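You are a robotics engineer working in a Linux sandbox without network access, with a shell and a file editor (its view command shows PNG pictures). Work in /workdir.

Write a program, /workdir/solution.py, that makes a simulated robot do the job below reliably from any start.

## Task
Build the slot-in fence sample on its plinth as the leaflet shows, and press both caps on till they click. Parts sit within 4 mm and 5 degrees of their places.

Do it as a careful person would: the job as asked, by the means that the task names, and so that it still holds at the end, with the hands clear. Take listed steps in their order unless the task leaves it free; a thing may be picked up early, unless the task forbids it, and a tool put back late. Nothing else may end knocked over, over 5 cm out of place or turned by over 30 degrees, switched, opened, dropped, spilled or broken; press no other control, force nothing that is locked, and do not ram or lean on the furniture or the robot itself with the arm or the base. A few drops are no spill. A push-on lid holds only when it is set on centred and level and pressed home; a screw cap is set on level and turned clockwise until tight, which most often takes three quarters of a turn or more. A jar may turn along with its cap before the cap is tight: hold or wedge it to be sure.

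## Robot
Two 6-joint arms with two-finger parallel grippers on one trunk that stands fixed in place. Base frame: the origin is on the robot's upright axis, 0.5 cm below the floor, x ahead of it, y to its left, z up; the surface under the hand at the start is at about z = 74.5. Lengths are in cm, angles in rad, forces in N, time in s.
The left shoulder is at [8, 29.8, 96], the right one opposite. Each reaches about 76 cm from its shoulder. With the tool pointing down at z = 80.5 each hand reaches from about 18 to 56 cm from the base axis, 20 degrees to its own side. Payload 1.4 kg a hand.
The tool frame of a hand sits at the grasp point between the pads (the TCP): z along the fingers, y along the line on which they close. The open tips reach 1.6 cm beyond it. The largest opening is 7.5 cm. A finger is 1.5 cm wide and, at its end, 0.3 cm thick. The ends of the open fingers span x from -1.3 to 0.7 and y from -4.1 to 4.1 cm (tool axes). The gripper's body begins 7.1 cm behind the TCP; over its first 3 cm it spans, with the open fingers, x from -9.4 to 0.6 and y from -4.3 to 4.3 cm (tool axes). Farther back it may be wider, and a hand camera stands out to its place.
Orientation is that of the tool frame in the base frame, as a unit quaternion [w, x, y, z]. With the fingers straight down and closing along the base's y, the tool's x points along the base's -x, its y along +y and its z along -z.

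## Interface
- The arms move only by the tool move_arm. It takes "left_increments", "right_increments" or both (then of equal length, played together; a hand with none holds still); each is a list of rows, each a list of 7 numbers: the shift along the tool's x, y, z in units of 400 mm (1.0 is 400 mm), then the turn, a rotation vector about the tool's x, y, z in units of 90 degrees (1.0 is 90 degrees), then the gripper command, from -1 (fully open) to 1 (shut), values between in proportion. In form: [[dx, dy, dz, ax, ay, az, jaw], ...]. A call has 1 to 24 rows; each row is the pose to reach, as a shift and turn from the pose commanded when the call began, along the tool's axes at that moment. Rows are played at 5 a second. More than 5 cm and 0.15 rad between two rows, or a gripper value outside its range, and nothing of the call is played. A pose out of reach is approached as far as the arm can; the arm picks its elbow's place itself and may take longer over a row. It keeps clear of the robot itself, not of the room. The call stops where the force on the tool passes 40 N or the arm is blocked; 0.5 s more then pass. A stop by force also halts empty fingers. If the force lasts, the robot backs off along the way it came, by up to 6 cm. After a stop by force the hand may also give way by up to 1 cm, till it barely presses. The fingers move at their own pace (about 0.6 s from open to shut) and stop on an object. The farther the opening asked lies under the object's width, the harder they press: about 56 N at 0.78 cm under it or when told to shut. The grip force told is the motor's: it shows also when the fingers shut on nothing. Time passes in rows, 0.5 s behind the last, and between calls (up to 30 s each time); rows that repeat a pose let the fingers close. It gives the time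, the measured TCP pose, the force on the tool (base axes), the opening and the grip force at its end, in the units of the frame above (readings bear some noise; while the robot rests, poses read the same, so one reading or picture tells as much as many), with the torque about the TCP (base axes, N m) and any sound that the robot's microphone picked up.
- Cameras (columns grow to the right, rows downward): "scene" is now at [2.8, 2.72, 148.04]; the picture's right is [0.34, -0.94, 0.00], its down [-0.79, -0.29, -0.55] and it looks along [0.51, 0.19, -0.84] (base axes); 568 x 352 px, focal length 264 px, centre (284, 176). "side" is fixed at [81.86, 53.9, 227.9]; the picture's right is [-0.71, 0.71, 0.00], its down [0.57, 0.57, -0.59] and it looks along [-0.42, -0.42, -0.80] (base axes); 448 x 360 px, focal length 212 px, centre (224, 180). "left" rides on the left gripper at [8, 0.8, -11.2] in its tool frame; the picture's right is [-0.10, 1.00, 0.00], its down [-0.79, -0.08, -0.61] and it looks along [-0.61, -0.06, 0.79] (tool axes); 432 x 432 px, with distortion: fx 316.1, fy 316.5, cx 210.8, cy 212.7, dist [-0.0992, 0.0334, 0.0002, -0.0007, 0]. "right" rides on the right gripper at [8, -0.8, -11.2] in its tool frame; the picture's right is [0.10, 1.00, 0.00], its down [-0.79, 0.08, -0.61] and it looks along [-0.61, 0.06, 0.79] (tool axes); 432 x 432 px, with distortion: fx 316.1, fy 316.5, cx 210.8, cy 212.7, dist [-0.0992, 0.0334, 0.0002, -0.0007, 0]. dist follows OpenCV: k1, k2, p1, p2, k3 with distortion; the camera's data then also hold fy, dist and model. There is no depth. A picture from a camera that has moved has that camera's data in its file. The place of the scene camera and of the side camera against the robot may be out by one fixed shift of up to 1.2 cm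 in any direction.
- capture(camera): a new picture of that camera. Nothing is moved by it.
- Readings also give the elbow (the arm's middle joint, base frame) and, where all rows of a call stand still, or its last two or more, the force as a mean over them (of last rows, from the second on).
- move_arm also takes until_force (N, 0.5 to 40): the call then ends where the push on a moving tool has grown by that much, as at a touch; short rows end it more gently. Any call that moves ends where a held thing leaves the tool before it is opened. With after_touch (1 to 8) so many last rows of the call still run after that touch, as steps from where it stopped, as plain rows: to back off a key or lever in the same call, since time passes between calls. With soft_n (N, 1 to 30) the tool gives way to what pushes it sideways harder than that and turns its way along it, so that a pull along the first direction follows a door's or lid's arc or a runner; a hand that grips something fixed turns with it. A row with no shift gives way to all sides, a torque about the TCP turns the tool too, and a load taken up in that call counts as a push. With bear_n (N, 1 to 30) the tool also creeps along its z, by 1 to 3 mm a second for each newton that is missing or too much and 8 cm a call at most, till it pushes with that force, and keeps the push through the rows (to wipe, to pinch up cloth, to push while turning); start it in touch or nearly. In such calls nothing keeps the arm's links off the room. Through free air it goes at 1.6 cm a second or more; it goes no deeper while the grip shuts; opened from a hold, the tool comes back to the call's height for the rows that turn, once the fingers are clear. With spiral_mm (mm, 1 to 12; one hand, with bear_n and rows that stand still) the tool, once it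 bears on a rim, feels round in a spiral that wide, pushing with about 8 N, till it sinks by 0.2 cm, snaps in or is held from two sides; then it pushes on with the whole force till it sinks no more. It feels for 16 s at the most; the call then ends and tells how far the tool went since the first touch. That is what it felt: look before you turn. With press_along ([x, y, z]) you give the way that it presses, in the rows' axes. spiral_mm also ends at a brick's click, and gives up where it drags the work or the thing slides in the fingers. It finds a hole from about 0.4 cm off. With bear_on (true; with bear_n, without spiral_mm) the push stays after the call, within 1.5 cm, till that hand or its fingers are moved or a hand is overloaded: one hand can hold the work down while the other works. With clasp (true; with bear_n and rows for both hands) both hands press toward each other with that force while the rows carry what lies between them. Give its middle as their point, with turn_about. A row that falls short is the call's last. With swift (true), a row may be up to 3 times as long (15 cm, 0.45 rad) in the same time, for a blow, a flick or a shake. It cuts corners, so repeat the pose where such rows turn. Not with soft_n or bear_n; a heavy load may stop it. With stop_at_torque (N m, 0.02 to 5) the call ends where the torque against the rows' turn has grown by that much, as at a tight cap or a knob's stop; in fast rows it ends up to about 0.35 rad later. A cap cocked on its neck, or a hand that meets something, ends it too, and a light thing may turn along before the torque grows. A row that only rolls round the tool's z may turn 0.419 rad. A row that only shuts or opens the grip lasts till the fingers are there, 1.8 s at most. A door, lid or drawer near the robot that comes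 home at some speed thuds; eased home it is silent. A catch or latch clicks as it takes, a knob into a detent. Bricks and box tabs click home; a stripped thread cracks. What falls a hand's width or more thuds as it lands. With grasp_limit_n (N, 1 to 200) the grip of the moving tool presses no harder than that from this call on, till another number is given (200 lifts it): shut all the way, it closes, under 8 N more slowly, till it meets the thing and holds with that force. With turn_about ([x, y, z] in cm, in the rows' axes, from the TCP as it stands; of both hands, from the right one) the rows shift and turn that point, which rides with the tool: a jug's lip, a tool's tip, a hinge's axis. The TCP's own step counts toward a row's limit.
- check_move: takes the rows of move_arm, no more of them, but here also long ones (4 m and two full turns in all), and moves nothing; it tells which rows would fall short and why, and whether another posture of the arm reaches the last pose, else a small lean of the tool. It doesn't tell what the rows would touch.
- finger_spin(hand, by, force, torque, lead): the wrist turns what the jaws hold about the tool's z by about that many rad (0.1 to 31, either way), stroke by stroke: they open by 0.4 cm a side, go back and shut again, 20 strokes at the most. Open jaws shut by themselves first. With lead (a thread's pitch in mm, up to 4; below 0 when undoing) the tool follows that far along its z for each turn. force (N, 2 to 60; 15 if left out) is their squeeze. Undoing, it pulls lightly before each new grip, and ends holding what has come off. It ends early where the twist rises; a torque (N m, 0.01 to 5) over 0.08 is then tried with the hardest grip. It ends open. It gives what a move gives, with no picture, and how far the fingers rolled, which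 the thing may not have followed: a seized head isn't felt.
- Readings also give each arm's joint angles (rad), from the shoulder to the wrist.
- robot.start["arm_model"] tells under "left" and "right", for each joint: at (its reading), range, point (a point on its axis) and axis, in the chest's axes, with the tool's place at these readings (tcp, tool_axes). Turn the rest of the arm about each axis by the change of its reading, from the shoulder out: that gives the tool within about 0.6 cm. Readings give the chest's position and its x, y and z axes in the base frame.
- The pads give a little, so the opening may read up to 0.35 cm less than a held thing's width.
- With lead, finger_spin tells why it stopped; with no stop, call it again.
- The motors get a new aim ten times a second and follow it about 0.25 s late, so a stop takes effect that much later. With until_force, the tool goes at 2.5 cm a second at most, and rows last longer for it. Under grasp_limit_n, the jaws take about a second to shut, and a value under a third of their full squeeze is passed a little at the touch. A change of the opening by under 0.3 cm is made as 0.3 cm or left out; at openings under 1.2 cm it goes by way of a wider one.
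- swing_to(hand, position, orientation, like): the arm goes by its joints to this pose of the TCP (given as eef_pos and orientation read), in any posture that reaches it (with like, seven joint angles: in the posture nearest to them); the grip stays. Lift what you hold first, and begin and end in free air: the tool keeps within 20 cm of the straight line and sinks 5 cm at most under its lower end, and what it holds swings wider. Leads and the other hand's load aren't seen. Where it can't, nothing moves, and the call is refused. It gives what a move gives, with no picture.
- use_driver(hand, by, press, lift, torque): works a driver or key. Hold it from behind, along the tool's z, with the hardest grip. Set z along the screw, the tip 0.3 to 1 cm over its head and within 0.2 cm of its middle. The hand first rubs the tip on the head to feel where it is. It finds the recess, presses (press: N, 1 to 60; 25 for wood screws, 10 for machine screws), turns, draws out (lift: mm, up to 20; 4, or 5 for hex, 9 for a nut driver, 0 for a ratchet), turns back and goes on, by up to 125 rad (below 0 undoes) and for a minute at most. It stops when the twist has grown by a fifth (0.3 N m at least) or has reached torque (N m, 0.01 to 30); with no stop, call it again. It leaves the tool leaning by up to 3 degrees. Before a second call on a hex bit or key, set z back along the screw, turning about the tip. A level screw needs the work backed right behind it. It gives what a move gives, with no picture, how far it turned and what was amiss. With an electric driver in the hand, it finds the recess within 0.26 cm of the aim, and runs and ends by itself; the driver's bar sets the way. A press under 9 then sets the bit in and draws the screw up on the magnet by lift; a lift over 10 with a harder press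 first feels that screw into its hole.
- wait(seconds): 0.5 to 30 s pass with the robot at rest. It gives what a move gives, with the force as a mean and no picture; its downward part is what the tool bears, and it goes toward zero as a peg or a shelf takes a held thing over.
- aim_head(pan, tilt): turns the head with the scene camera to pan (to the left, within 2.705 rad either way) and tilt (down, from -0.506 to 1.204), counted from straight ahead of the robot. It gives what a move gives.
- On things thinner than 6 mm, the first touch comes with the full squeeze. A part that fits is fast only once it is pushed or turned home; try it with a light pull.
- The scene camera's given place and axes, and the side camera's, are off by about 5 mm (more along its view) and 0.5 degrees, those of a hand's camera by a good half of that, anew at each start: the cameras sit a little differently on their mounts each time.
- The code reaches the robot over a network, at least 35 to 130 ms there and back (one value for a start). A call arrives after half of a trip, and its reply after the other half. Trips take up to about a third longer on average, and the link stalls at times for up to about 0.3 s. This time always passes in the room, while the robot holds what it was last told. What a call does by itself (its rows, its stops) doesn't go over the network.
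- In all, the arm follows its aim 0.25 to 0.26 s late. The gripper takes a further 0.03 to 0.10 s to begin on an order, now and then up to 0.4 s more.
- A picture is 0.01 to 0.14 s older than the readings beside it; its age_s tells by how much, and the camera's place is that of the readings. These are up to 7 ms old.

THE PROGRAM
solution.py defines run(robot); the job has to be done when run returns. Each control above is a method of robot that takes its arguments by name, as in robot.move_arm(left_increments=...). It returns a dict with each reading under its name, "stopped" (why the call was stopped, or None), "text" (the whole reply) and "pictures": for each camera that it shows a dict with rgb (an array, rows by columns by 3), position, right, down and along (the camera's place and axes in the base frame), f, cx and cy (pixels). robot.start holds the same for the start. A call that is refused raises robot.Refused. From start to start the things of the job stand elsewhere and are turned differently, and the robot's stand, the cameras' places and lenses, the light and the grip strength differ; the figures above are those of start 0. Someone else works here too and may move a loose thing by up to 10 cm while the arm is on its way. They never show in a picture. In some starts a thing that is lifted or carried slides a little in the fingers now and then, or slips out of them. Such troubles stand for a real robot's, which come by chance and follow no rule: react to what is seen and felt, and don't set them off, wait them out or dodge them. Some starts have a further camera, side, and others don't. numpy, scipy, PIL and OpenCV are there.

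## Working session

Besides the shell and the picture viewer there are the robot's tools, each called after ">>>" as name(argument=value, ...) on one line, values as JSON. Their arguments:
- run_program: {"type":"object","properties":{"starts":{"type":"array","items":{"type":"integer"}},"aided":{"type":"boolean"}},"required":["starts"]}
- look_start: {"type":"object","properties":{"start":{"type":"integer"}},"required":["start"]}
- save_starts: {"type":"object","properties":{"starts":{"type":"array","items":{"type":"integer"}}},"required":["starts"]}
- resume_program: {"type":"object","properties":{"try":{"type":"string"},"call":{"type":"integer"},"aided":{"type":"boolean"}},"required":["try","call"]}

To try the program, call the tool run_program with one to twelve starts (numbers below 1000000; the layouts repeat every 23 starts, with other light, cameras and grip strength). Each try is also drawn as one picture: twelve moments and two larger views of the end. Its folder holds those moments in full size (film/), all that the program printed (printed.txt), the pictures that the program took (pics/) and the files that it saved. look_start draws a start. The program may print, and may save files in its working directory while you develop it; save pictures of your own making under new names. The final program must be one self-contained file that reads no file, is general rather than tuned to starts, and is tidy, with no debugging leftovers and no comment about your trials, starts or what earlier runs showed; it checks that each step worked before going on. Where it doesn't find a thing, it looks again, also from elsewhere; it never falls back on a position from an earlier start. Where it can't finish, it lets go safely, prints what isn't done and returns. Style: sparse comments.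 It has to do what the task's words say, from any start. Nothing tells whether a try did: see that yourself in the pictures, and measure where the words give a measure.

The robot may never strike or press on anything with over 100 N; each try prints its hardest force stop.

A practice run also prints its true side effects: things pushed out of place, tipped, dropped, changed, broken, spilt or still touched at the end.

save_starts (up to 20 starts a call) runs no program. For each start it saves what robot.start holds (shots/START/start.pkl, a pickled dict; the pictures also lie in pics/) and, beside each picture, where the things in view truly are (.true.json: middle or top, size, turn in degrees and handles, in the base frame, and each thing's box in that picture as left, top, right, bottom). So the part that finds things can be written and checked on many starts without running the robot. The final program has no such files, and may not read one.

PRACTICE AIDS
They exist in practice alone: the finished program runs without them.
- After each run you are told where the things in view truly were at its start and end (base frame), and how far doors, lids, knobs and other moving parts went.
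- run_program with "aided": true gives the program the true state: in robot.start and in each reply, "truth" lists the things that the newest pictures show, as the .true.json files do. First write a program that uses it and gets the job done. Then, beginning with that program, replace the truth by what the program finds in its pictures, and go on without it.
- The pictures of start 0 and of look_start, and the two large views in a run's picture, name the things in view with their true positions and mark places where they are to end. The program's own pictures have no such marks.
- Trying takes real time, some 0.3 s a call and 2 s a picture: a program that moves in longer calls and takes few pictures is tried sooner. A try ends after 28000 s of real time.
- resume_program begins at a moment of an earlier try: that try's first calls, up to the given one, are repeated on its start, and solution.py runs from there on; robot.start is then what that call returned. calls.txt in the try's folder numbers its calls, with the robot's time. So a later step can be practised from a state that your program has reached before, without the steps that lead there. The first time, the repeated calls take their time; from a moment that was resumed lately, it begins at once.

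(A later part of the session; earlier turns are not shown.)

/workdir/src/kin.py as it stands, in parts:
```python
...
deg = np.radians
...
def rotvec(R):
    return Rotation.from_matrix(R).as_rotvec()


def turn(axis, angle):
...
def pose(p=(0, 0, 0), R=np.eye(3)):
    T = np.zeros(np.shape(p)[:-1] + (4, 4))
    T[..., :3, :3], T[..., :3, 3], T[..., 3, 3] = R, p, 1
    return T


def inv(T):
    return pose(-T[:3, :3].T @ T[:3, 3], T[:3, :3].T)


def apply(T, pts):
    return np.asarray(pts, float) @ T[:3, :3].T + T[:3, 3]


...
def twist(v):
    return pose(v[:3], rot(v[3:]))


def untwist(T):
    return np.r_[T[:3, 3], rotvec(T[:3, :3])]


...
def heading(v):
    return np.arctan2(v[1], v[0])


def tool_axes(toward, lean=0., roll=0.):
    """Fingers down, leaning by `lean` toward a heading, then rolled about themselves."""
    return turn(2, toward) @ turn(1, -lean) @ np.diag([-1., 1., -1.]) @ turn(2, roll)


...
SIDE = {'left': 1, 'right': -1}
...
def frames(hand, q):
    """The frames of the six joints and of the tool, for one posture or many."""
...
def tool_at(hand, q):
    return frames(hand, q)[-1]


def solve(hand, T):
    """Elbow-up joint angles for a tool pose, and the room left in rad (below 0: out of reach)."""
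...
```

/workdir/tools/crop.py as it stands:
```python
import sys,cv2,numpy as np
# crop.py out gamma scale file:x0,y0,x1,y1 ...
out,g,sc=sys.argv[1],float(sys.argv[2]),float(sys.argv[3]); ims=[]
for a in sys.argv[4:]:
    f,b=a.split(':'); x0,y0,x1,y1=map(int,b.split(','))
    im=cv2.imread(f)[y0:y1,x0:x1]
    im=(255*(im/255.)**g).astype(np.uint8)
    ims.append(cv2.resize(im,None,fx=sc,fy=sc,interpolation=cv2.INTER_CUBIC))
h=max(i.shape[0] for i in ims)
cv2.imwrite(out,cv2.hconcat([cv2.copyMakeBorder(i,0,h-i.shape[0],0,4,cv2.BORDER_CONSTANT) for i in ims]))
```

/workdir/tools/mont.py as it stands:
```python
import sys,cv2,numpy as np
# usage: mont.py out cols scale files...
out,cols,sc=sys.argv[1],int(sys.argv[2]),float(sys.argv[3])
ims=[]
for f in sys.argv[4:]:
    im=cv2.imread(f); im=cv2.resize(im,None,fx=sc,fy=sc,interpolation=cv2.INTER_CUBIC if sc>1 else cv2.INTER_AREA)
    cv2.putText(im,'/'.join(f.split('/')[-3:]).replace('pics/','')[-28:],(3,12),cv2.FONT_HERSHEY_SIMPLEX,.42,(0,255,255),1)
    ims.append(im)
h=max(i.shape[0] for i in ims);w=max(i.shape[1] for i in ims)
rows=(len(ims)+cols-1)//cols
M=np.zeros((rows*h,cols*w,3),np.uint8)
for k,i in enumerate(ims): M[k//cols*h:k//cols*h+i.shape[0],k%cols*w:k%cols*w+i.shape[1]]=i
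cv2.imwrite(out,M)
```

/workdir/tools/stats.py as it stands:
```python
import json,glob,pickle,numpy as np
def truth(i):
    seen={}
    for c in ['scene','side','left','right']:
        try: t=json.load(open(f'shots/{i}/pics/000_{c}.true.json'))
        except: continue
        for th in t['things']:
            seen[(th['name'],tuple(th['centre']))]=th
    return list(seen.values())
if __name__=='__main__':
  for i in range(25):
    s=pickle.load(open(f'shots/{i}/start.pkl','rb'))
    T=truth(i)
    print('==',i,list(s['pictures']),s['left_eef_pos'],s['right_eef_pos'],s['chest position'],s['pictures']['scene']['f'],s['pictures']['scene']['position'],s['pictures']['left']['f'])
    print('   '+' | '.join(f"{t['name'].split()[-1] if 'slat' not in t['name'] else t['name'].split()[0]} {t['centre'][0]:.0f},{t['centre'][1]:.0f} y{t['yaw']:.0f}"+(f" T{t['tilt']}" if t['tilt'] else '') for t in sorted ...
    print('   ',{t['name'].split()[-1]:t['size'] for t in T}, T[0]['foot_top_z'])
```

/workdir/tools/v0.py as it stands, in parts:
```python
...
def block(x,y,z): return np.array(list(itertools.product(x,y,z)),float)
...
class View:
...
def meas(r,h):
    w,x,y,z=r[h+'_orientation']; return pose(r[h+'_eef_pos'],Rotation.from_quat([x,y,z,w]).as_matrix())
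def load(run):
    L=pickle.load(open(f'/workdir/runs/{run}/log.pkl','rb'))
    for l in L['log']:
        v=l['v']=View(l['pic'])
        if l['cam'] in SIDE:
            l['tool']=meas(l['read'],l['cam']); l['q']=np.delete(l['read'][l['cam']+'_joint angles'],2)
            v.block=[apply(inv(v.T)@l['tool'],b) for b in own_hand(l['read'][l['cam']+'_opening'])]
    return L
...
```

```bash
cd /workdir/tools; cat > c3.py <<'E'
from v0 import *
O=[o for o in pickle.load(open('cal1.pkl','rb')) if o['good']>.5]
def axes(h,F):
    s=SIDE[h]; return [F[0][:3,2]*-s,F[1][:3,1],F[2][:3,1],F[3][:3,1],F[4][:3,0]*-s,F[5][:3,2]*-s]
def gtorque(h,q):
    F=frames(h,q); ax=axes(h,F)
    masses=[(1,(0,0,13),1.2),(2,(-5,0,13),.9),(3,(-4,0,5),.45),(4,(0,0,0),.4),(6,(-3,0,-11),.9)]
    t=np.zeros(6)
    for k,c,m in masses:
        p=apply(F[k],c)
        for j in range(min(k+1,6)): t[j]+=ax[j]@np.cross(p-F[j][:3,3],[0,0,-9.81*m])/100
    return t
def Ad(T):
    R,p=T[:3,:3],T[:3,3]; S=np.cross(np.eye(3),p); return np.block([[R,S@R],[0*R,R]])
for run in ('007_start0','007_start6'):
  for h in SIDE:
    G=[o for o in O if o['run']==run and o['h']==h]
    print(run,h)
    for o in G:
        q=o['qq']=solve(h,o['tool'])[0]; o['tau']=gtorque(h,q); o['lag']=solve(h,o['cmd'])[0]-q; o['L']=np.linalg.cholesky(np.linalg.inv(o['cov'])).T
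    x=np.zeros(30); sig=np.r_[[.1]*6,.3,.3,.6,.006,.006,.006,[.01]*6,[.003]*6,[1e-6]*6]
    def cam(o,x): return tool_at(h,o['qq']+x[:6]+x[12:18]*o['tau']+x[18:24]*np.sign(o['lag']))@inv(o['tool'])@o['T0']@twist(x[6:12])
    w=np.ones(len(G))
    for it in range(6):
        E=np.array([untwist(inv(o['T'])@cam(o,x)) for o in G])
        J=np.array([[(untwist(inv(o['T'])@cam(o,x+1e-6*e))-r)/1e-6 for e in np.eye(30)] for o,r in zip(G,E)]).transpose(0,2,1)
        Ls=np.array([o['L'] for o in G]); r=np.einsum('nij,nj->ni',Ls,E); w=1/np.sqrt(1+(r**2).mean(1)/9)
        A=np.r_[((Ls@J)*w[:,None,None]).reshape(-1,30),np.diag(1/sig)]; b=np.r_[-(r*w[:,None]).ravel(),-x/sig]
        x+=np.linalg.lstsq(A,b,rcond=None)[0]
    print('off',np.degrees(x[:6]),'cam',x[6:9],np.degrees(x[9:12]),'comp',1000*x[12:18],'bl',1000*x[18:24])
    if run=='007_start0' and h=='right' or run=='007_start6' and h=='left':
      for o,e,rr in zip(G,E,r):
        C=cam(o,x); c=np.array([53.3,24.2,77] if run=='007_start0' else [60,4,77])
        print(np.round(o['qq'],2),'chi %4.1f'%np.sqrt((rr**2).mean()),'plinth err mm',np.round(10*(apply(C@inv(o['T']),c)-c),1),'rot',np.round(np.degrees(rotvec((C@inv(o['T']))[:3,:3])),2),'sd',np.round(np.degrees(np.sqrt(np.diag(o['cov'])[3:])),2),round(o['good'],2))
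E
time python c3.py
```

```text
007_start0 left
off [ 0.053  0.752 -0.744  1.091  0.586 -0.66 ] cam [-0.325 -0.211  0.362] [-0.239  0.363  0.395] comp [  0.     -0.478   0.299   5.783 -21.555 -33.917] bl [-1.995 -0.972  0.749  1.311 -0.129 -0.36 ]
007_start0 right
off [-2.024  1.396 -0.947  4.874 -2.551 -1.284] cam [-0.244 -0.079  0.338] [0.064 0.003 0.113] comp [-0.    -0.025 -2.145 -0.517  9.633 -1.862] bl [-2.669 -1.712 -0.028 -0.44  -2.214 -0.438]
[ 0.68  0.66  1.06  0.82  1.3  -1.38] chi  2.2 plinth err mm [ 0.4 -0.4  0.5] rot [ 0.34 -0.55 -0.19] sd [0.16 0.13 0.27] 0.83
[ 1.03  0.51  1.42  0.56  1.86 -1.37] chi  2.7 plinth err mm [ 0.9  0.9 -1.3] rot [-0.1   0.22 -0.32] sd [0.21 0.2  0.21] 0.87
[ 0.99  0.72  1.59 -0.02  1.96  1.36] chi  3.1 plinth err mm [-0.3 -0.3  0.5] rot [-0.39 -0.64 -0.91] sd [0.21 0.21 0.07] 0.72
[ 1.03  0.63  1.6   0.16  1.91 -1.35] chi  5.1 plinth err mm [ 0.3  1.2 -0.5] rot [-0.46 -0.03 -0.48] sd [0.17 0.14 0.16] 0.93
[ 1.2   0.68  1.66 -0.05  2.22 -1.07] chi  4.0 plinth err mm [-0.6  0.8  0.7] rot [-0.52  0.1  -0.7 ] sd [0.23 0.17 0.16] 0.92
[ 1.1   0.44  2.25 -0.57  1.99 -1.38] chi  4.6 plinth err mm [ 0.2  1.3 -1.1] rot [-0.79 -0.45 -0.88] sd [0.23 0.18 0.26] 0.82
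[ 0.51  0.39  2.1  -0.19  1.02  0.91] chi  2.5 plinth err mm [ 1.4  0.3 -0.1] rot [-0.13 -0.98 -0.66] sd [0.21 0.28 0.1 ] 0.84
[ 0.56  0.88  1.02  0.59  0.97 -0.65] chi  3.9 plinth err mm [0.6 0.3 0.2] rot [ 0.24 -0.75 -0.52] sd [0.11 0.09 0.17] 0.77
[0.69 0.54 1.6  0.26 1.33 0.25] chi  4.6 plinth err mm [-0.5  1.6  0.1] rot [ 0.16 -0.52 -0.2 ] sd [0.2  0.18 0.14] 0.83
[1.09 0.56 1.65 0.1  2.06 0.41] chi  7.3 plinth err mm [-3.1  2.1  1.2] rot [-0.36 -0.44 -0.37] sd [0.17 0.24 0.1 ] 0.8
[ 0.58  0.3   2.21 -0.31  1.16 -0.27] chi  3.7 plinth err mm [-1.  -3.7  0.7] rot [-0.48 -0.94 -0.98] sd [0.17 0.21 0.17] 0.76
[1.19 0.66 1.28 0.6  2.18 0.71] chi  1.9 plinth err mm [-1.6 -0.4  0.6] rot [-0.15 -0.09 -0.33] sd [0.21 0.28 0.11] 0.83
[0.99 0.7  1.5  0.17 2.01 1.28] chi  5.0 plinth err mm [ 0.3 -1.1  0.4] rot [-0.47 -0.62 -0.93] sd [0.19 0.22 0.08] 0.75
[ 0.88  0.49  2.12 -0.51  1.59  0.02] chi  7.0 plinth err mm [-0.7 -0.3  0.2] rot [-0.65 -1.2  -1.27] sd [0.14 0.22 0.11] 0.77
[1.14 0.65 1.24 0.63 2.06 0.59] chi  1.4 plinth err mm [-0.8  0.   0.7] rot [-0.04 -0.39 -0.29] sd [0.24 0.27 0.11] 0.82
[0.96 1.06 0.88 0.54 1.97 1.58] chi 12.3 plinth err mm [-0.9 -2.7  0.2] rot [-0.24 -0.26 -0.49] sd [0.24 0.17 0.08] 0.89
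[ 0.71  0.55  1.29  0.66  1.37 -0.25] chi  3.2 plinth err mm [ 0.1  0.2 -1. ] rot [ 0.07 -0.18 -0.18] sd [0.19 0.15 0.17] 0.85
[1.   0.88 1.24 0.28 2.01 1.6 ] chi  4.0 plinth err mm [-0.3 -0.5  0.9] rot [-0.34 -0.45 -0.78] sd [0.25 0.18 0.08] 0.85
[1.16 0.92 1.24 0.2  2.36 0.51] chi  7.2 plinth err mm [-1.4 -2.3  0.3] rot [-0.55 -0.33 -1.08] sd [0.14 0.23 0.08] 0.75
[0.58 0.53 1.41 0.58 1.12 1.14] chi  2.7 plinth err mm [ 0.5  0.6 -0. ] rot [ 0.37 -0.36 -0.14] sd [0.22 0.27 0.08] 0.92
[ 0.45  0.64  1.6   0.13  0.86 -0.33] chi  4.3 plinth err mm [ 1.3 -1.6 -0.1] rot [ 0.05 -1.19 -0.79] sd [0.13 0.14 0.17] 0.76
[ 0.67  0.96  1.13  0.18  1.11 -0.35] chi 38.9 plinth err mm [  3.8 -15.5   3.4] rot [ 1.41 -1.27 -0.04] sd [0.1  0.09 0.13] 0.55
007_start6 left
off [ 1.006 -1.847  1.173 -2.332  2.506  3.369] cam [ 0.155  0.246 -0.249] [-0.036  0.016 -0.085] comp [-0.     1.604  1.12  -2.438  3.235  8.761] bl [-1.873 -0.291 -0.108 -0.254  0.002 -0.096]
[ 0.34  0.19  2.34 -0.31  1.3  -1.11] chi  1.4 plinth err mm [-1.3  1.1  1.1] rot [0.18 0.12 0.21] sd [0.27 0.1  0.17] 0.9
[ 0.88  0.72  1.63  0.18  2.37 -0.15] chi  3.3 plinth err mm [-0.3  0.3  0.6] rot [ 0.78 -0.07  0.63] sd [0.26 0.24 0.12] 0.72
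[ 1.03  0.39  1.64  0.79  2.34 -0.52] chi  2.9 plinth err mm [-0.3  1.1 -0.5] rot [0.05 0.46 0.19] sd [0.38 0.22 0.11] 0.91
[ 0.23  0.56  1.28  0.9   1.18 -1.78] chi  1.8 plinth err mm [ 0.1 -1.4 -1.4] rot [-0.16  0.53  0.  ] sd [0.14 0.14 0.23] 0.85
[0.24 0.19 2.   0.28 1.34 1.61] chi  1.3 plinth err mm [ 0.8 -0.1 -1.6] rot [ 0.51 -0.06  0.27] sd [0.32 0.26 0.1 ] 0.96
[0.87 0.53 1.56 0.67 2.32 1.06] chi  2.5 plinth err mm [-0.7 -0.6  0.1] rot [ 0.21 -0.02  0.16] sd [0.15 0.19 0.1 ] 0.77
[0.5  0.46 1.29 0.97 1.64 0.14] chi  1.7 plinth err mm [-0.5 -0.3  0.4] rot [0.14 0.49 0.12] sd [0.18 0.16 0.08] 0.96
[0.49 0.41 1.3  0.99 1.63 0.12] chi  1.5 plinth err mm [-0.3  0.4  0.2] rot [0.13 0.47 0.08] sd [0.2  0.17 0.09] 0.95
[ 0.48  0.37  2.04 -0.06  1.54 -1.02] chi  2.3 plinth err mm [ 0.6  0.4 -0.2] rot [-0.18 -0.02  0.1 ] sd [0.3  0.14 0.15] 0.91
[ 0.03  0.3   2.21 -0.08  0.84 -1.21] chi  2.3 plinth err mm [ 0.6  1.2 -0.1] rot [ 0.1  -0.04  0.2 ] sd [0.15 0.09 0.2 ] 0.82
[ 0.22  0.21  1.8   0.59  1.25 -1.27] chi  1.9 plinth err mm [ 0.3 -1.5 -1.2] rot [0.01 0.46 0.  ] sd [0.21 0.12 0.21] 0.84
[0.19 0.32 1.52 0.84 1.2  0.17] chi  1.8 plinth err mm [-0.2 -0.4 -0.1] rot [-0.04  0.44  0.01] sd [0.18 0.2  0.09] 0.92
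[ 0.19  0.84  0.77  1.26  1.1  -1.04] chi  5.8 plinth err mm [-2.1  5.2  6.1] rot [1.12 1.65 0.64] sd [0.18 0.11 0.21] 0.74
[ 0.67 -0.04  1.99  0.61  1.86  0.33] chi  1.9 plinth err mm [-0.4  0.8  0.6] rot [-0.01  0.01  0.16] sd [0.21 0.26 0.12] 0.84
[-0.18  0.68  1.59  0.54  0.56 -1.17] chi  5.7 plinth err mm [-0.2 -2.  -1. ] rot [0.42 0.05 0.31] sd [0.1  0.1  0.15] 0.71
[ 0.11  0.48  1.71  0.4   0.95 -0.16] chi  1.5 plinth err mm [-0.1 -0.3 -0.2] rot [0.09 0.11 0.03] sd [0.12 0.13 0.09] 0.87
[0.62 0.48 1.51 0.67 1.91 0.58] chi  2.3 plinth err mm [-0.3 -0.1  0.4] rot [0.31 0.21 0.28] sd [0.14 0.15 0.07] 0.89
[ 0.34  0.24  1.74  0.6   1.38 -1.55] chi  1.8 plinth err mm [ 0.6 -1.3 -1.5] rot [-0.28  0.63  0.04] sd [0.2  0.17 0.22] 0.7
[ 0.5   0.43  1.91 -0.01  1.64  0.14] chi  1.3 plinth err mm [-0.1  0.2  0. ] rot [ 0.   -0.2   0.09] sd [0.13 0.17 0.08] 0.69
[ 0.01  0.2   2.4  -0.25  0.92  1.28] chi  1.9 plinth err mm [-0.1  0.6  0.4] rot [ 0.28 -0.12  0.36] sd [0.28 0.2  0.07] 0.9
[ 0.41  0.03  2.05  0.37  1.55 -0.47] chi  1.0 plinth err mm [ 0.1  0.4 -0.1] rot [0.11 0.01 0.09] sd [0.22 0.17 0.11] 0.93
[ 0.93  0.71  1.09  1.08  2.28 -0.14] chi  1.5 plinth err mm [-0.2 -0.5 -0.1] rot [0.36 0.4  0.29] sd [0.3  0.24 0.13] 0.95
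007_start6 right
off [-0.054  0.573 -0.794  0.75   0.987  2.475] cam [-0.002  0.039  0.739] [ 0.182 -0.158 -0.07 ] comp [-0.     0.12   0.729  3.085 -7.831 -1.94 ] bl [-1.499 -0.839 -0.181 -0.474  0.894 -0.957]
real	0m2.280s
user	0m2.323s
sys	0m0.072s
```

```bash
cd /workdir/tools; cat > c4.py <<'E'
from v0 import *
O=[o for o in pickle.load(open('cal1.pkl','rb')) if o['good']>.6]
def axes(h,F):
    s=SIDE[h]; return [F[0][:3,2]*-s,F[1][:3,1],F[2][:3,1],F[3][:3,1],F[4][:3,0]*-s,F[5][:3,2]*-s]
def gtorque(h,q):
    F=frames(h,q); ax=axes(h,F)
    masses=[(1,(0,0,13),1.2),(2,(-5,0,13),.9),(3,(-4,0,5),.45),(4,(0,0,0),.4),(6,(-3,0,-11),.9)]
    t=np.zeros(6)
    for k,c,m in masses:
        p=apply(F[k],c)
        for j in range(min(k+1,6)): t[j]+=ax[j]@np.cross(p-F[j][:3,3],[0,0,-9.81*m])/100
    return t
for o in O:
    h=o['h'];q=o['qq']=solve(h,o['tool'])[0]; o['tau']=gtorque(h,q); o['lag']=solve(h,o['cmd'])[0]-q; o['L']=np.linalg.cholesky(np.linalg.inv(o['cov'])).T
blocks=dict(off=[.06]*6,cam=[.3,.3,.6,.006,.006,.006],comp=[.01]*6,bl=[.003]*6,sc=[.02]*6,base=[.1,.1,.5,1e-6,1e-6,.01],tilt=[1e-6,1e-6,1e-6,.02,.02,1e-6],tool=[1,1,1,.06,.06,.06],sq=[.02]*6,gs=[.01]*6,lag=[.3]*6)
def cam(o,p):
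    q=o['qq']+p['off']+p['comp']*o['tau']+p['bl']*np.sign(o['lag'])+p['sc']*(o['qq']-[.5,.5,1.5,.4,1.57,0])+p['sq']*(o['qq']-[.5,.5,1.5,.4,1.57,0])**2+p['gs']*np.tanh(o['tau']/.1)+p['lag']*o['lag']
    C=pose([55,15,76])
    return C@twist(p['base']+p['tilt'])@inv(C)@tool_at(o['h'],q)@twist(p['tool'])@inv(o['tool'])@o['T0']@twist(p['cam'])
for use in ['off cam base bl','off cam base bl comp','off cam base bl comp tool','off cam base bl comp sc','off cam base bl comp tilt','off cam base bl comp gs','off cam base lag comp','off cam base bl comp sc sq', 'off cam base bl comp sc sq tool tilt gs lag']:
  use=use.split(); print('==',use)
  for run in ('007_start0','007_start6'):
   for h in SIDE:
    G=[o for o in O if o['run']==run and o['h']==h]
    sig=np.concatenate([blocks[k] for k in use]); x=0*sig
    P=lambda x:{**{k:np.zeros(6) for k in blocks},**dict(zip(use,x.reshape(-1,6)))}
    for it in range(4):
        E=np.array([untwist(inv(o['T'])@cam(o,P(x))) for o in G])
        J=np.array([[(untwist(inv(o['T'])@cam(o,P(x+1e-6*e)))-r)/1e-6 for e in np.eye(len(x))] for o,r in zip(G,E)]).transpose(0,2,1)
        Ls=np.array([o['L'] for o in G]); r=np.einsum('nij,nj->ni',Ls,E); w=1/np.sqrt(1+(r**2).mean(1)/4)
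        A=np.r_[((Ls@J)*w[:,None,None]).reshape(-1,len(x)),np.diag(1/sig)]; b=np.r_[-(r*w[:,None]).ravel(),-x/sig]
        x+=np.linalg.lstsq(A,b,rcond=None)[0]
    p=P(x); c=np.array([53.3,24.2,77] if run=='007_start0' else [60,4,77])
    D=np.array([np.r_[10*(apply(M,c)-c),np.degrees(rotvec(M[:3,:3]))] for M in [cam(o,p)@inv(o['T']) for o in G]])
    print(run[-1],h[0],'medchi %.2f'%np.median(np.sqrt((r**2).mean(1))),'mad',np.round(1.48*np.median(abs(D),0),2),use[-1],np.round(p[use[-1]]*1000,1), 'sc',np.round(p['sc']*1000) if 'sc' in use else '')
E
time python c4.py
```

```text
== ['off', 'cam', 'base', 'bl']
0 l medchi 2.11 mad [0.69 0.4  0.58 0.26 0.49 0.19] bl [-1.  -0.9  0.  -0.1  1.1  0.5] sc 
0 r medchi 2.10 mad [0.71 1.09 0.57 0.23 0.33 0.24] bl [-2.7 -1.6 -0.4 -0.7 -2.  -1.1] sc 
6 l medchi 1.91 mad [0.87 0.81 0.43 0.19 0.32 0.12] bl [-1.7 -0.1 -0.2 -0.2 -0.  -0.2] sc 
6 r medchi 1.72 mad [0.32 0.44 0.4  0.16 0.27 0.24] bl [-1.5 -0.8 -0.3 -0.6  0.9 -0.5] sc 
== ['off', 'cam', 'base', 'bl', 'comp']
0 l medchi 1.99 mad [0.54 0.62 0.45 0.21 0.42 0.21] comp [  0.    0.2  -0.2   6.4   2.6 -11.5] sc 
0 r medchi 2.17 mad [0.67 1.18 0.62 0.25 0.25 0.33] comp [ 0.   0.5 -0.7  4.7 15.4 -0.1] sc 
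6 l medchi 1.54 mad [0.5  0.77 0.44 0.19 0.25 0.15] comp [-0.   1.3  1.2 -1.1 -1.5  0.1] sc 
6 r medchi 1.60 mad [0.35 0.42 0.31 0.16 0.24 0.22] comp [-0.   0.4  0.4  1.7 -3.6 -0.4] sc 
== ['off', 'cam', 'base', 'bl', 'comp', 'tool']
0 l medchi 1.97 mad [0.54 0.67 0.45 0.21 0.4  0.21] tool [  65.6 -122.8  376.6   -6.2   -3.8    7.1] sc 
0 r medchi 2.12 mad [0.75 1.19 0.62 0.25 0.25 0.33] tool [-173.6 -205.8  175.7    1.2    0.6    0.3] sc 
6 l medchi 1.57 mad [0.51 0.78 0.44 0.19 0.24 0.15] tool [-151.1    1.3 -136.     0.1   -0.9  -30.4] sc 
6 r medchi 1.60 mad [0.36 0.42 0.32 0.16 0.24 0.22] tool [-223.3  -23.5  316.     2.2    1.2   21.9] sc 
== ['off', 'cam', 'base', 'bl', 'comp', 'sc']
0 l medchi 1.96 mad [0.58 0.72 0.55 0.24 0.37 0.18] sc [-3.  -0.4  0.6  1.4  3.5 -0.3] sc [-3. -0.  1.  1.  4. -0.]
0 r medchi 2.01 mad [0.53 0.9  0.75 0.18 0.34 0.32] sc [  1.9 -23.3  12.8   9.1  -1.7  -0.8] sc [  2. -23.  13.   9.  -2.  -1.]
6 l medchi 1.61 mad [0.42 0.76 0.46 0.2  0.3  0.11] sc [ 7.4 19.2  1.   0.3  3.   0. ] sc [ 7. 19.  1.  0.  3.  0.]
6 r medchi 1.49 mad [0.44 0.38 0.32 0.12 0.21 0.13] sc [ -1.  -15.    1.9  -0.6  -1.9  -2.1] sc [ -1. -15.   2.  -1.  -2.  -2.]
== ['off', 'cam', 'base', 'bl', 'comp', 'tilt']
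0 l medchi 1.77 mad [0.42 0.64 0.46 0.22 0.33 0.19] tilt [  0.   -0.    0.    1.3 -10.2  -0. ] sc 
0 r medchi 2.13 mad [0.56 0.98 0.65 0.24 0.2  0.26] tilt [ 0.   0.  -0.  -8.4  4.6  0. ] sc 
6 l medchi 1.59 mad [0.52 0.72 0.44 0.17 0.27 0.15] tilt [-0.   0.   0.  -7.4 -8.4 -0. ] sc 
6 r medchi 1.62 mad [0.26 0.37 0.3  0.16 0.24 0.23] tilt [ 0.   0.  -0.  -3.6  2.3 -0. ] sc 
== ['off', 'cam', 'base', 'bl', 'comp', 'gs']
0 l medchi 1.85 mad [0.51 0.65 0.47 0.19 0.41 0.2 ] gs [ 0.   0.1  0.1  8.6 -0.3 -3.2] sc 
0 r medchi 1.95 mad [0.7  0.98 0.65 0.23 0.26 0.33] gs [-0.   0.1 -0.1  2.   4.1 -0.3] sc 
6 l medchi 1.35 mad [0.39 0.68 0.44 0.19 0.26 0.14] gs [ 0.  -0.8  0.4 -1.2  2.7 -0.5] sc 
6 r medchi 1.60 mad [0.35 0.39 0.32 0.12 0.23 0.19] gs [-0.  -0.1  0.   0.4  3.1  1. ] sc 
== ['off', 'cam', 'base', 'lag', 'comp']
0 l medchi 2.01 mad [0.44 0.67 0.49 0.21 0.42 0.24] comp [  0.    0.2  -0.3   6.1   1.2 -10.4] sc 
0 r medchi 2.08 mad [1.06 0.87 0.57 0.19 0.22 0.3 ] comp [ 0.   0.3 -0.7  5.1 11.1 -5.8] sc 
6 l medchi 1.78 mad [0.45 0.73 0.58 0.22 0.28 0.12] comp [-0.   1.3  1.1 -0.4  0.3  4.7] sc 
6 r medchi 1.97 mad [0.49 0.55 0.4  0.13 0.25 0.18] comp [-0.   0.3 -0.   1.1 -4.9  0.8] sc 
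== ['off', 'cam', 'base', 'bl', 'comp', 'sc', 'sq']
0 l medchi 1.92 mad [0.52 0.62 0.53 0.21 0.38 0.2 ] sq [ 2.5 -5.4  0.3 -3.5  0.2 -0.1] sc [ 1. 13.  2.  6.  6.  1.]
0 r medchi 1.77 mad [0.56 0.77 0.78 0.18 0.28 0.31] sq [-10.4   1.8  -1.5   9.1  -6.2   0.5] sc [ 11. -20.  17.   8.  -2.  -1.]
6 l medchi 1.39 mad [0.6  0.66 0.48 0.22 0.26 0.14] sq [-3.3  2.2  1.8 -7.   0.8  0.1] sc [ 8.  9. -4.  0.  5.  0.]
6 r medchi 1.41 mad [0.39 0.39 0.35 0.09 0.21 0.13] sq [-1.3 -1.3 -1.9  4.1 10.3  0. ] sc [-2.  2.  7.  7. -4. -3.]
== ['off', 'cam', 'base', 'bl', 'comp', 'sc', 'sq', 'tool', 'tilt', 'gs', 'lag']
0 l medchi 1.31 mad [0.42 0.62 0.51 0.23 0.29 0.22] lag [-319.6   71.1   -0.2  -33.5  -44.3 -213.2] sc [-6. 15.  3.  2.  6. -2.]
0 r medchi 1.45 mad [0.81 0.5  0.66 0.14 0.23 0.34] lag [-516.   -21.6   71.1  -15.7 -286.9   78.3] sc [ 11. -11.  15.  10.   2.  -4.]
6 l medchi 1.25 mad [0.52 0.63 0.54 0.22 0.22 0.21] lag [-164.6  -21.   -43.4  -46.4 -116.1 -156.3] sc [ 8.  8. -1.  1.  7.  1.]
6 r medchi 1.16 mad [0.45 0.28 0.31 0.11 0.19 0.09] lag [-137.3  -27.4  -41.1  -68.1 -143.3  109.7] sc [-10.  -1.   6.   7.  -5.  -6.]
real	0m18.349s
user	0m20.000s
sys	0m0.045s
```

```bash
cd /workdir; python tools/mont.py v/m.png 4 0.8 $(for i in 1 3 5 8 9 13 16 19 22 27 31 36; do echo shots/$i/pics/000_scene.png; done)
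```

```text
(no output)
```

View /workdir/v/m.png

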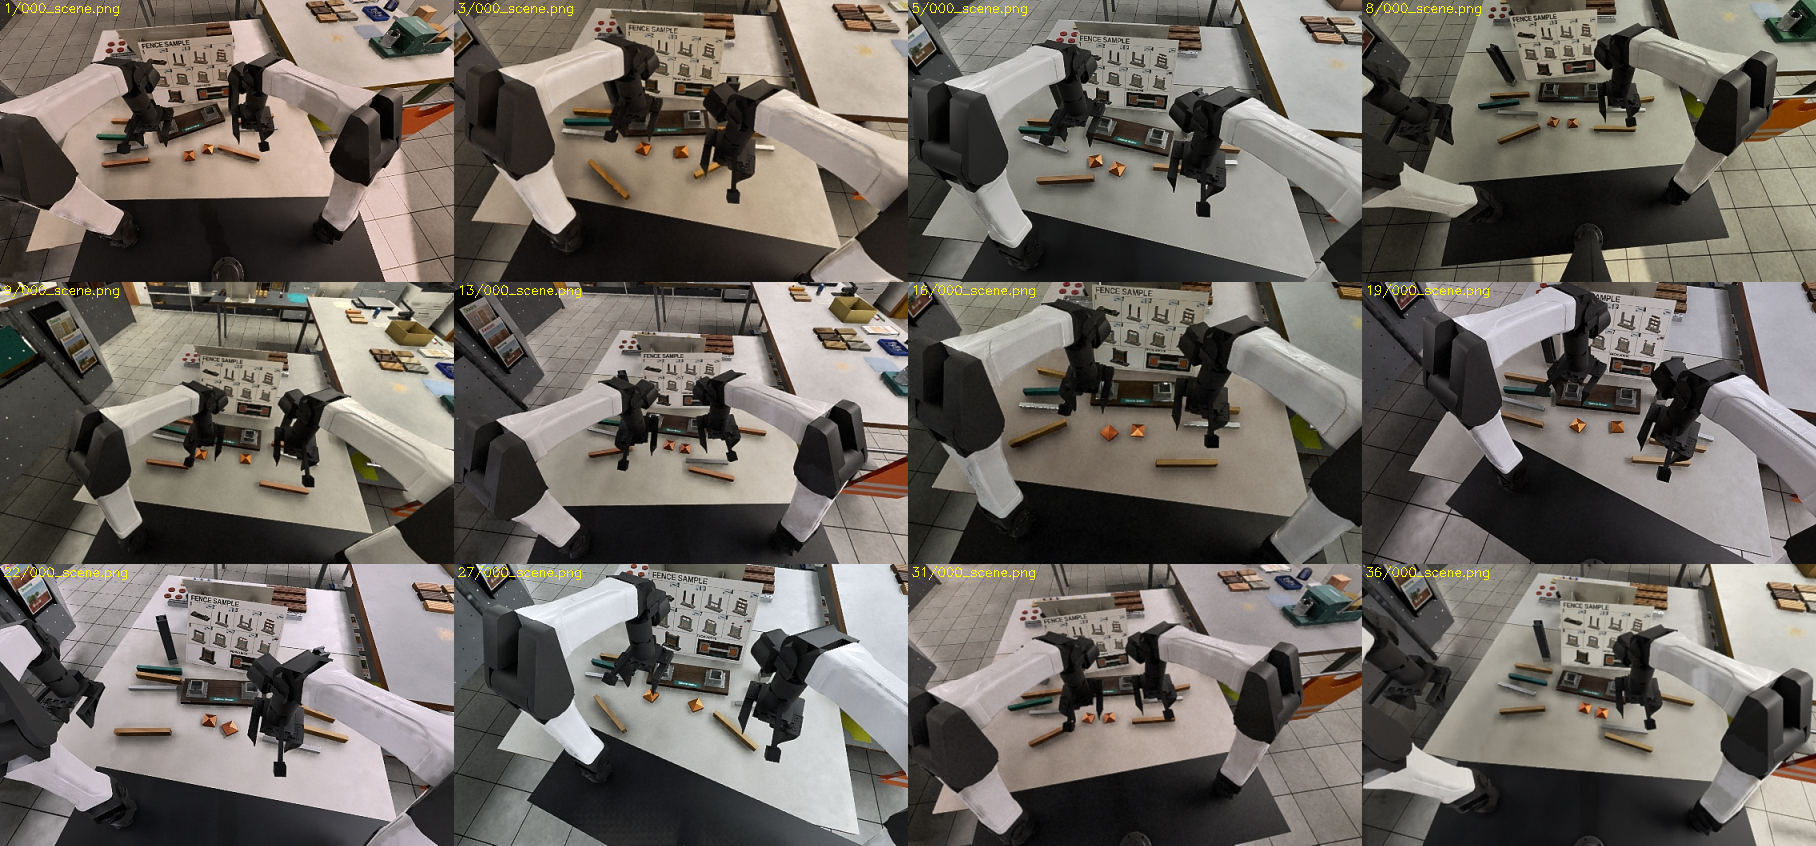

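```bash
cd /workdir; cat > tools/reach.py <<'E'
import sys; sys.path[:0]=['src','tools']
from kin import *
from stats import truth
np.set_printoptions(precision=2,suppress=True,linewidth=220)
def lay(i):
    T=truth(i); p=[t for t in T if 'plinth' in t['name']][0]
    return T,pose([*p['centre'][:2],p['foot_top_z'][0]],turn(2,deg(p['yaw']))),p['size'][0]/34
if __name__=='__main__':
 for i in range(23):
    T,P,s=lay(i); n=heading(P[:3,1]); out=[]
    for h in SIDE:
        best=[]
        for roll in (1,-1):
          for psi in deg(np.arange(-30,41,5)):
            for off in (-3,0,4,6):
                R=tool_axes(n,np.pi/2,roll*np.pi/2); xs=R[:,0]
                R=R@turn(1,-psi)
                room=[solve(h,pose(apply(P,[0,0,z*s])+off*xs,R))[1] for z in (8,14,20,28)]
                best.append((min(room),roll,round(np.degrees(psi)),off))
        b=max(best); b0=max(x for x in best if x[3]==4 and abs(x[2])<=10)
        out.append('%s any %.2f r%d psi%d o%d | o4 %.2f r%d psi%d'%(h[0],*b,*b0[:3]))
    caps=[]
    for sx in (-1,1):
        L=[]
        for h in SIDE:
            ok=[l for l in range(0,91,2) for k in range(4) if min(solve(h,pose(apply(P,[11*sx*s,0,25*s+dz]),tool_axes(n+k*np.pi/2,deg(l))))[1] for dz in (.5,3))>.03]
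            L.append(min(ok,default=-1))
        caps.append(L)
    print(i,np.round(P[:2,3]),out,'cap min lean',caps)
E
python tools/reach.py
```

```text
0 [53. 24.] ['l any 0.10 r1 psi-25 o-3 | o4 -0.19 r1 psi-10', 'r any 0.44 r-1 psi35 o6 | o4 0.11 r-1 psi10'] cap min lean [[18, -1], [36, 66]]
1 [56. 17.] ['l any 0.22 r1 psi-5 o-3 | o4 0.06 r1 psi-10', 'r any 0.43 r1 psi15 o-3 | o4 0.43 r-1 psi10'] cap min lean [[18, -1], [54, 60]]
2 [54. 25.] ['l any 0.10 r1 psi-25 o-3 | o4 -0.21 r1 psi-10', 'r any 0.37 r-1 psi40 o6 | o4 -0.03 r-1 psi10'] cap min lean [[18, -1], [34, 70]]
3 [56. 16.] ['l any 0.21 r1 psi-15 o-3 | o4 0.02 r1 psi-10', 'r any 0.44 r-1 psi30 o0 | o4 0.40 r-1 psi10'] cap min lean [[26, -1], [54, 58]]
4 [54. 23.] ['l any 0.11 r1 psi-20 o-3 | o4 -0.17 r1 psi-10', 'r any 0.43 r-1 psi40 o4 | o4 0.16 r-1 psi10'] cap min lean [[16, -1], [38, 64]]
5 [56. 16.] ['l any 0.20 r1 psi-25 o-3 | o4 -0.07 r1 psi-10', 'r any 0.45 r1 psi-15 o0 | o4 0.23 r-1 psi10'] cap min lean [[32, -1], [44, 60]]
6 [60.  4.] ['l any 0.42 r1 psi-15 o-3 | o4 0.23 r1 psi-10', 'r any 0.45 r1 psi-5 o6 | o4 0.43 r1 psi0'] cap min lean [[44, -1], [66, 48]]
7 [57. 14.] ['l any 0.24 r1 psi-5 o-3 | o4 0.09 r1 psi-10', 'r any 0.43 r-1 psi35 o-3 | o4 0.41 r-1 psi5'] cap min lean [[22, 90], [54, 54]]
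8 [61.  3.] ['l any 0.44 r1 psi-10 o-3 | o4 0.28 r1 psi-10', 'r any 0.43 r-1 psi0 o4 | o4 0.43 r-1 psi0'] cap min lean [[44, -1], [64, 48]]
9 [56.  8.] ['l any 0.25 r1 psi-20 o-3 | o4 0.03 r1 psi-10', 'r any 0.42 r-1 psi10 o0 | o4 0.40 r-1 psi0'] cap min lean [[30, -1], [52, 44]]
10 [52. 21.] ['l any 0.09 r1 psi-25 o-3 | o4 -0.21 r1 psi-10', 'r any 0.44 r1 psi-20 o0 | o4 0.27 r-1 psi10'] cap min lean [[18, -1], [38, 60]]
11 [56. 16.] ['l any 0.20 r1 psi-15 o-3 | o4 -0.02 r1 psi-10', 'r any 0.45 r-1 psi15 o4 | o4 0.38 r-1 psi10'] cap min lean [[26, -1], [50, 58]]
12 [56. 20.] ['l any 0.17 r1 psi-20 o-3 | o4 -0.10 r1 psi-10', 'r any 0.42 r-1 psi40 o4 | o4 0.15 r-1 psi10'] cap min lean [[20, -1], [40, 62]]
13 [57.  3.] ['l any 0.34 r1 psi-15 o-3 | o4 0.13 r1 psi-10', 'r any 0.42 r-1 psi15 o-3 | o4 0.34 r-1 psi0'] cap min lean [[36, 80], [54, 38]]
14 [58. 13.] ['l any 0.27 r1 psi-10 o-3 | o4 0.10 r1 psi-10', 'r any 0.45 r-1 psi25 o0 | o4 0.44 r-1 psi10'] cap min lean [[32, -1], [58, 56]]
15 [54. 15.] ['l any 0.17 r1 psi-15 o-3 | o4 -0.06 r1 psi-10', 'r any 0.43 r1 psi-25 o6 | o4 0.43 r1 psi-5'] cap min lean [[18, -1], [42, 50]]
16 [58.  8.] ['l any 0.33 r1 psi-10 o-3 | o4 0.19 r1 psi-10', 'r any 0.43 r-1 psi20 o-3 | o4 0.43 r1 psi5'] cap min lean [[34, -1], [64, 50]]
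17 [61.  8.] ['l any 0.39 r1 psi-10 o-3 | o4 0.22 r1 psi-10', 'r any 0.44 r1 psi-15 o4 | o4 0.43 r-1 psi10'] cap min lean [[40, -1], [62, 52]]
18 [54. 17.] ['l any 0.16 r1 psi-20 o-3 | o4 -0.12 r1 psi-10', 'r any 0.43 r1 psi0 o0 | o4 0.39 r-1 psi10'] cap min lean [[18, -1], [38, 54]]
19 [51. 25.] ['l any 0.05 r1 psi-20 o-3 | o4 -0.26 r1 psi-10', 'r any 0.43 r-1 psi40 o4 | o4 0.21 r-1 psi10'] cap min lean [[12, -1], [34, 64]]
20 [53. 24.] ['l any 0.09 r1 psi-30 o-3 | o4 -0.25 r1 psi-10', 'r any 0.43 r-1 psi35 o6 | o4 0.04 r-1 psi10'] cap min lean [[18, -1], [32, 66]]
21 [53. 16.] ['l any 0.12 r1 psi-25 o-3 | o4 -0.19 r1 psi-10', 'r any 0.42 r1 psi-20 o4 | o4 0.37 r-1 psi10'] cap min lean [[18, -1], [34, 50]]
22 [57. 13.] ['l any 0.26 r1 psi-15 o-3 | o4 0.08 r1 psi-10', 'r any 0.45 r1 psi-30 o4 | o4 0.44 r1 psi-10'] cap min lean [[30, -1], [56, 56]]
```

```bash
cd /workdir; python tools/crop.py v/a.png 0.55 3 shots/2/pics/000_left.png:0,140,432,432; python tools/crop.py v/b.png 0.55 3 shots/5/pics/000_right.png:0,140,432,432; python -c "
import cv2
cv2.imwrite('v/a.png',cv2.vconcat([cv2.imread('v/a.png'),cv2.imread('v/b.png')]))"; cat shots/2/pics/000_left.json; python - <<'E'
import sys; sys.path[:0]=['src','tools']
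from v0 import *
for h in SIDE:
    M=[];K=[]
    for i in range(40):
        s=pickle.load(open(f'shots/{i}/start.pkl','rb')); p=s['pictures'][h]; v=View(p)
        M.append(inv(meas(s,h))@v.T); K.append([p['f'],p['fy'],p['cx'],p['cy'],*p['dist']])
    print(h,np.round(np.mean(M,0),4),np.std(M,0)[:3].max(0),np.mean(K,0),np.std(K,0),sep='\n')
print(p.keys(), [(k,v) for k,v in s['pictures']['scene'].items() if k!='rgb'])
E
```

```text
{"position": [26.38, 35.28, 107.38], "right": [0.1098, 0.9938, 0.0132], "down": [0.7836, -0.0947, 0.6139], "along": [0.6114, -0.0571, -0.7892], "f": 316.1, "cx": 210.8, "cy": 212.7, "fy": 316.5, "dist": [-0.0992, 0.0334, 0.0002, -0.0007, 0], "model": "radial", "age_s": 0.034}left
[[ -0.098  -0.787  -0.609   8.155]
 [  0.995  -0.077  -0.06    0.776]
 [ -0.     -0.612   0.791 -11.312]
 [  0.      0.      0.      1.   ]]
[0.001 0.001 0.001 0.02 ]
[316.1   316.5   210.8   212.7    -0.099   0.033   0.     -0.001   0.   ]
[0. 0. 0. 0. 0. 0. 0. 0. 0.]
right
[[  0.097  -0.787  -0.609   8.035]
 [  0.995   0.077   0.059  -0.662]
 [ -0.     -0.612   0.791 -11.057]
 [  0.      0.      0.      1.   ]]
[0.001 0.001 0.001 0.019]
[316.1   316.5   210.8   212.7    -0.099   0.033   0.     -0.001   0.   ]
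[0. 0. 0. 0. 0. 0. 0. 0. 0.]
dict_keys(['position', 'right', 'down', 'along', 'f', 'cx', 'cy', 'fy', 'dist', 'model', 'age_s', 'rgb']) [('position', array([  2.35,   1.89, 147.39])), ('right', array([ 0.262, -0.965,  0.   ])), ('down', array([-0.85 , -0.23 , -0.474])), ('along', array([ 0.458,  0.124, -0.88 ])), ('f', 254.7), ('cx', 284.0), ('cy', 176.0), ('age_s', 0.023)]
```

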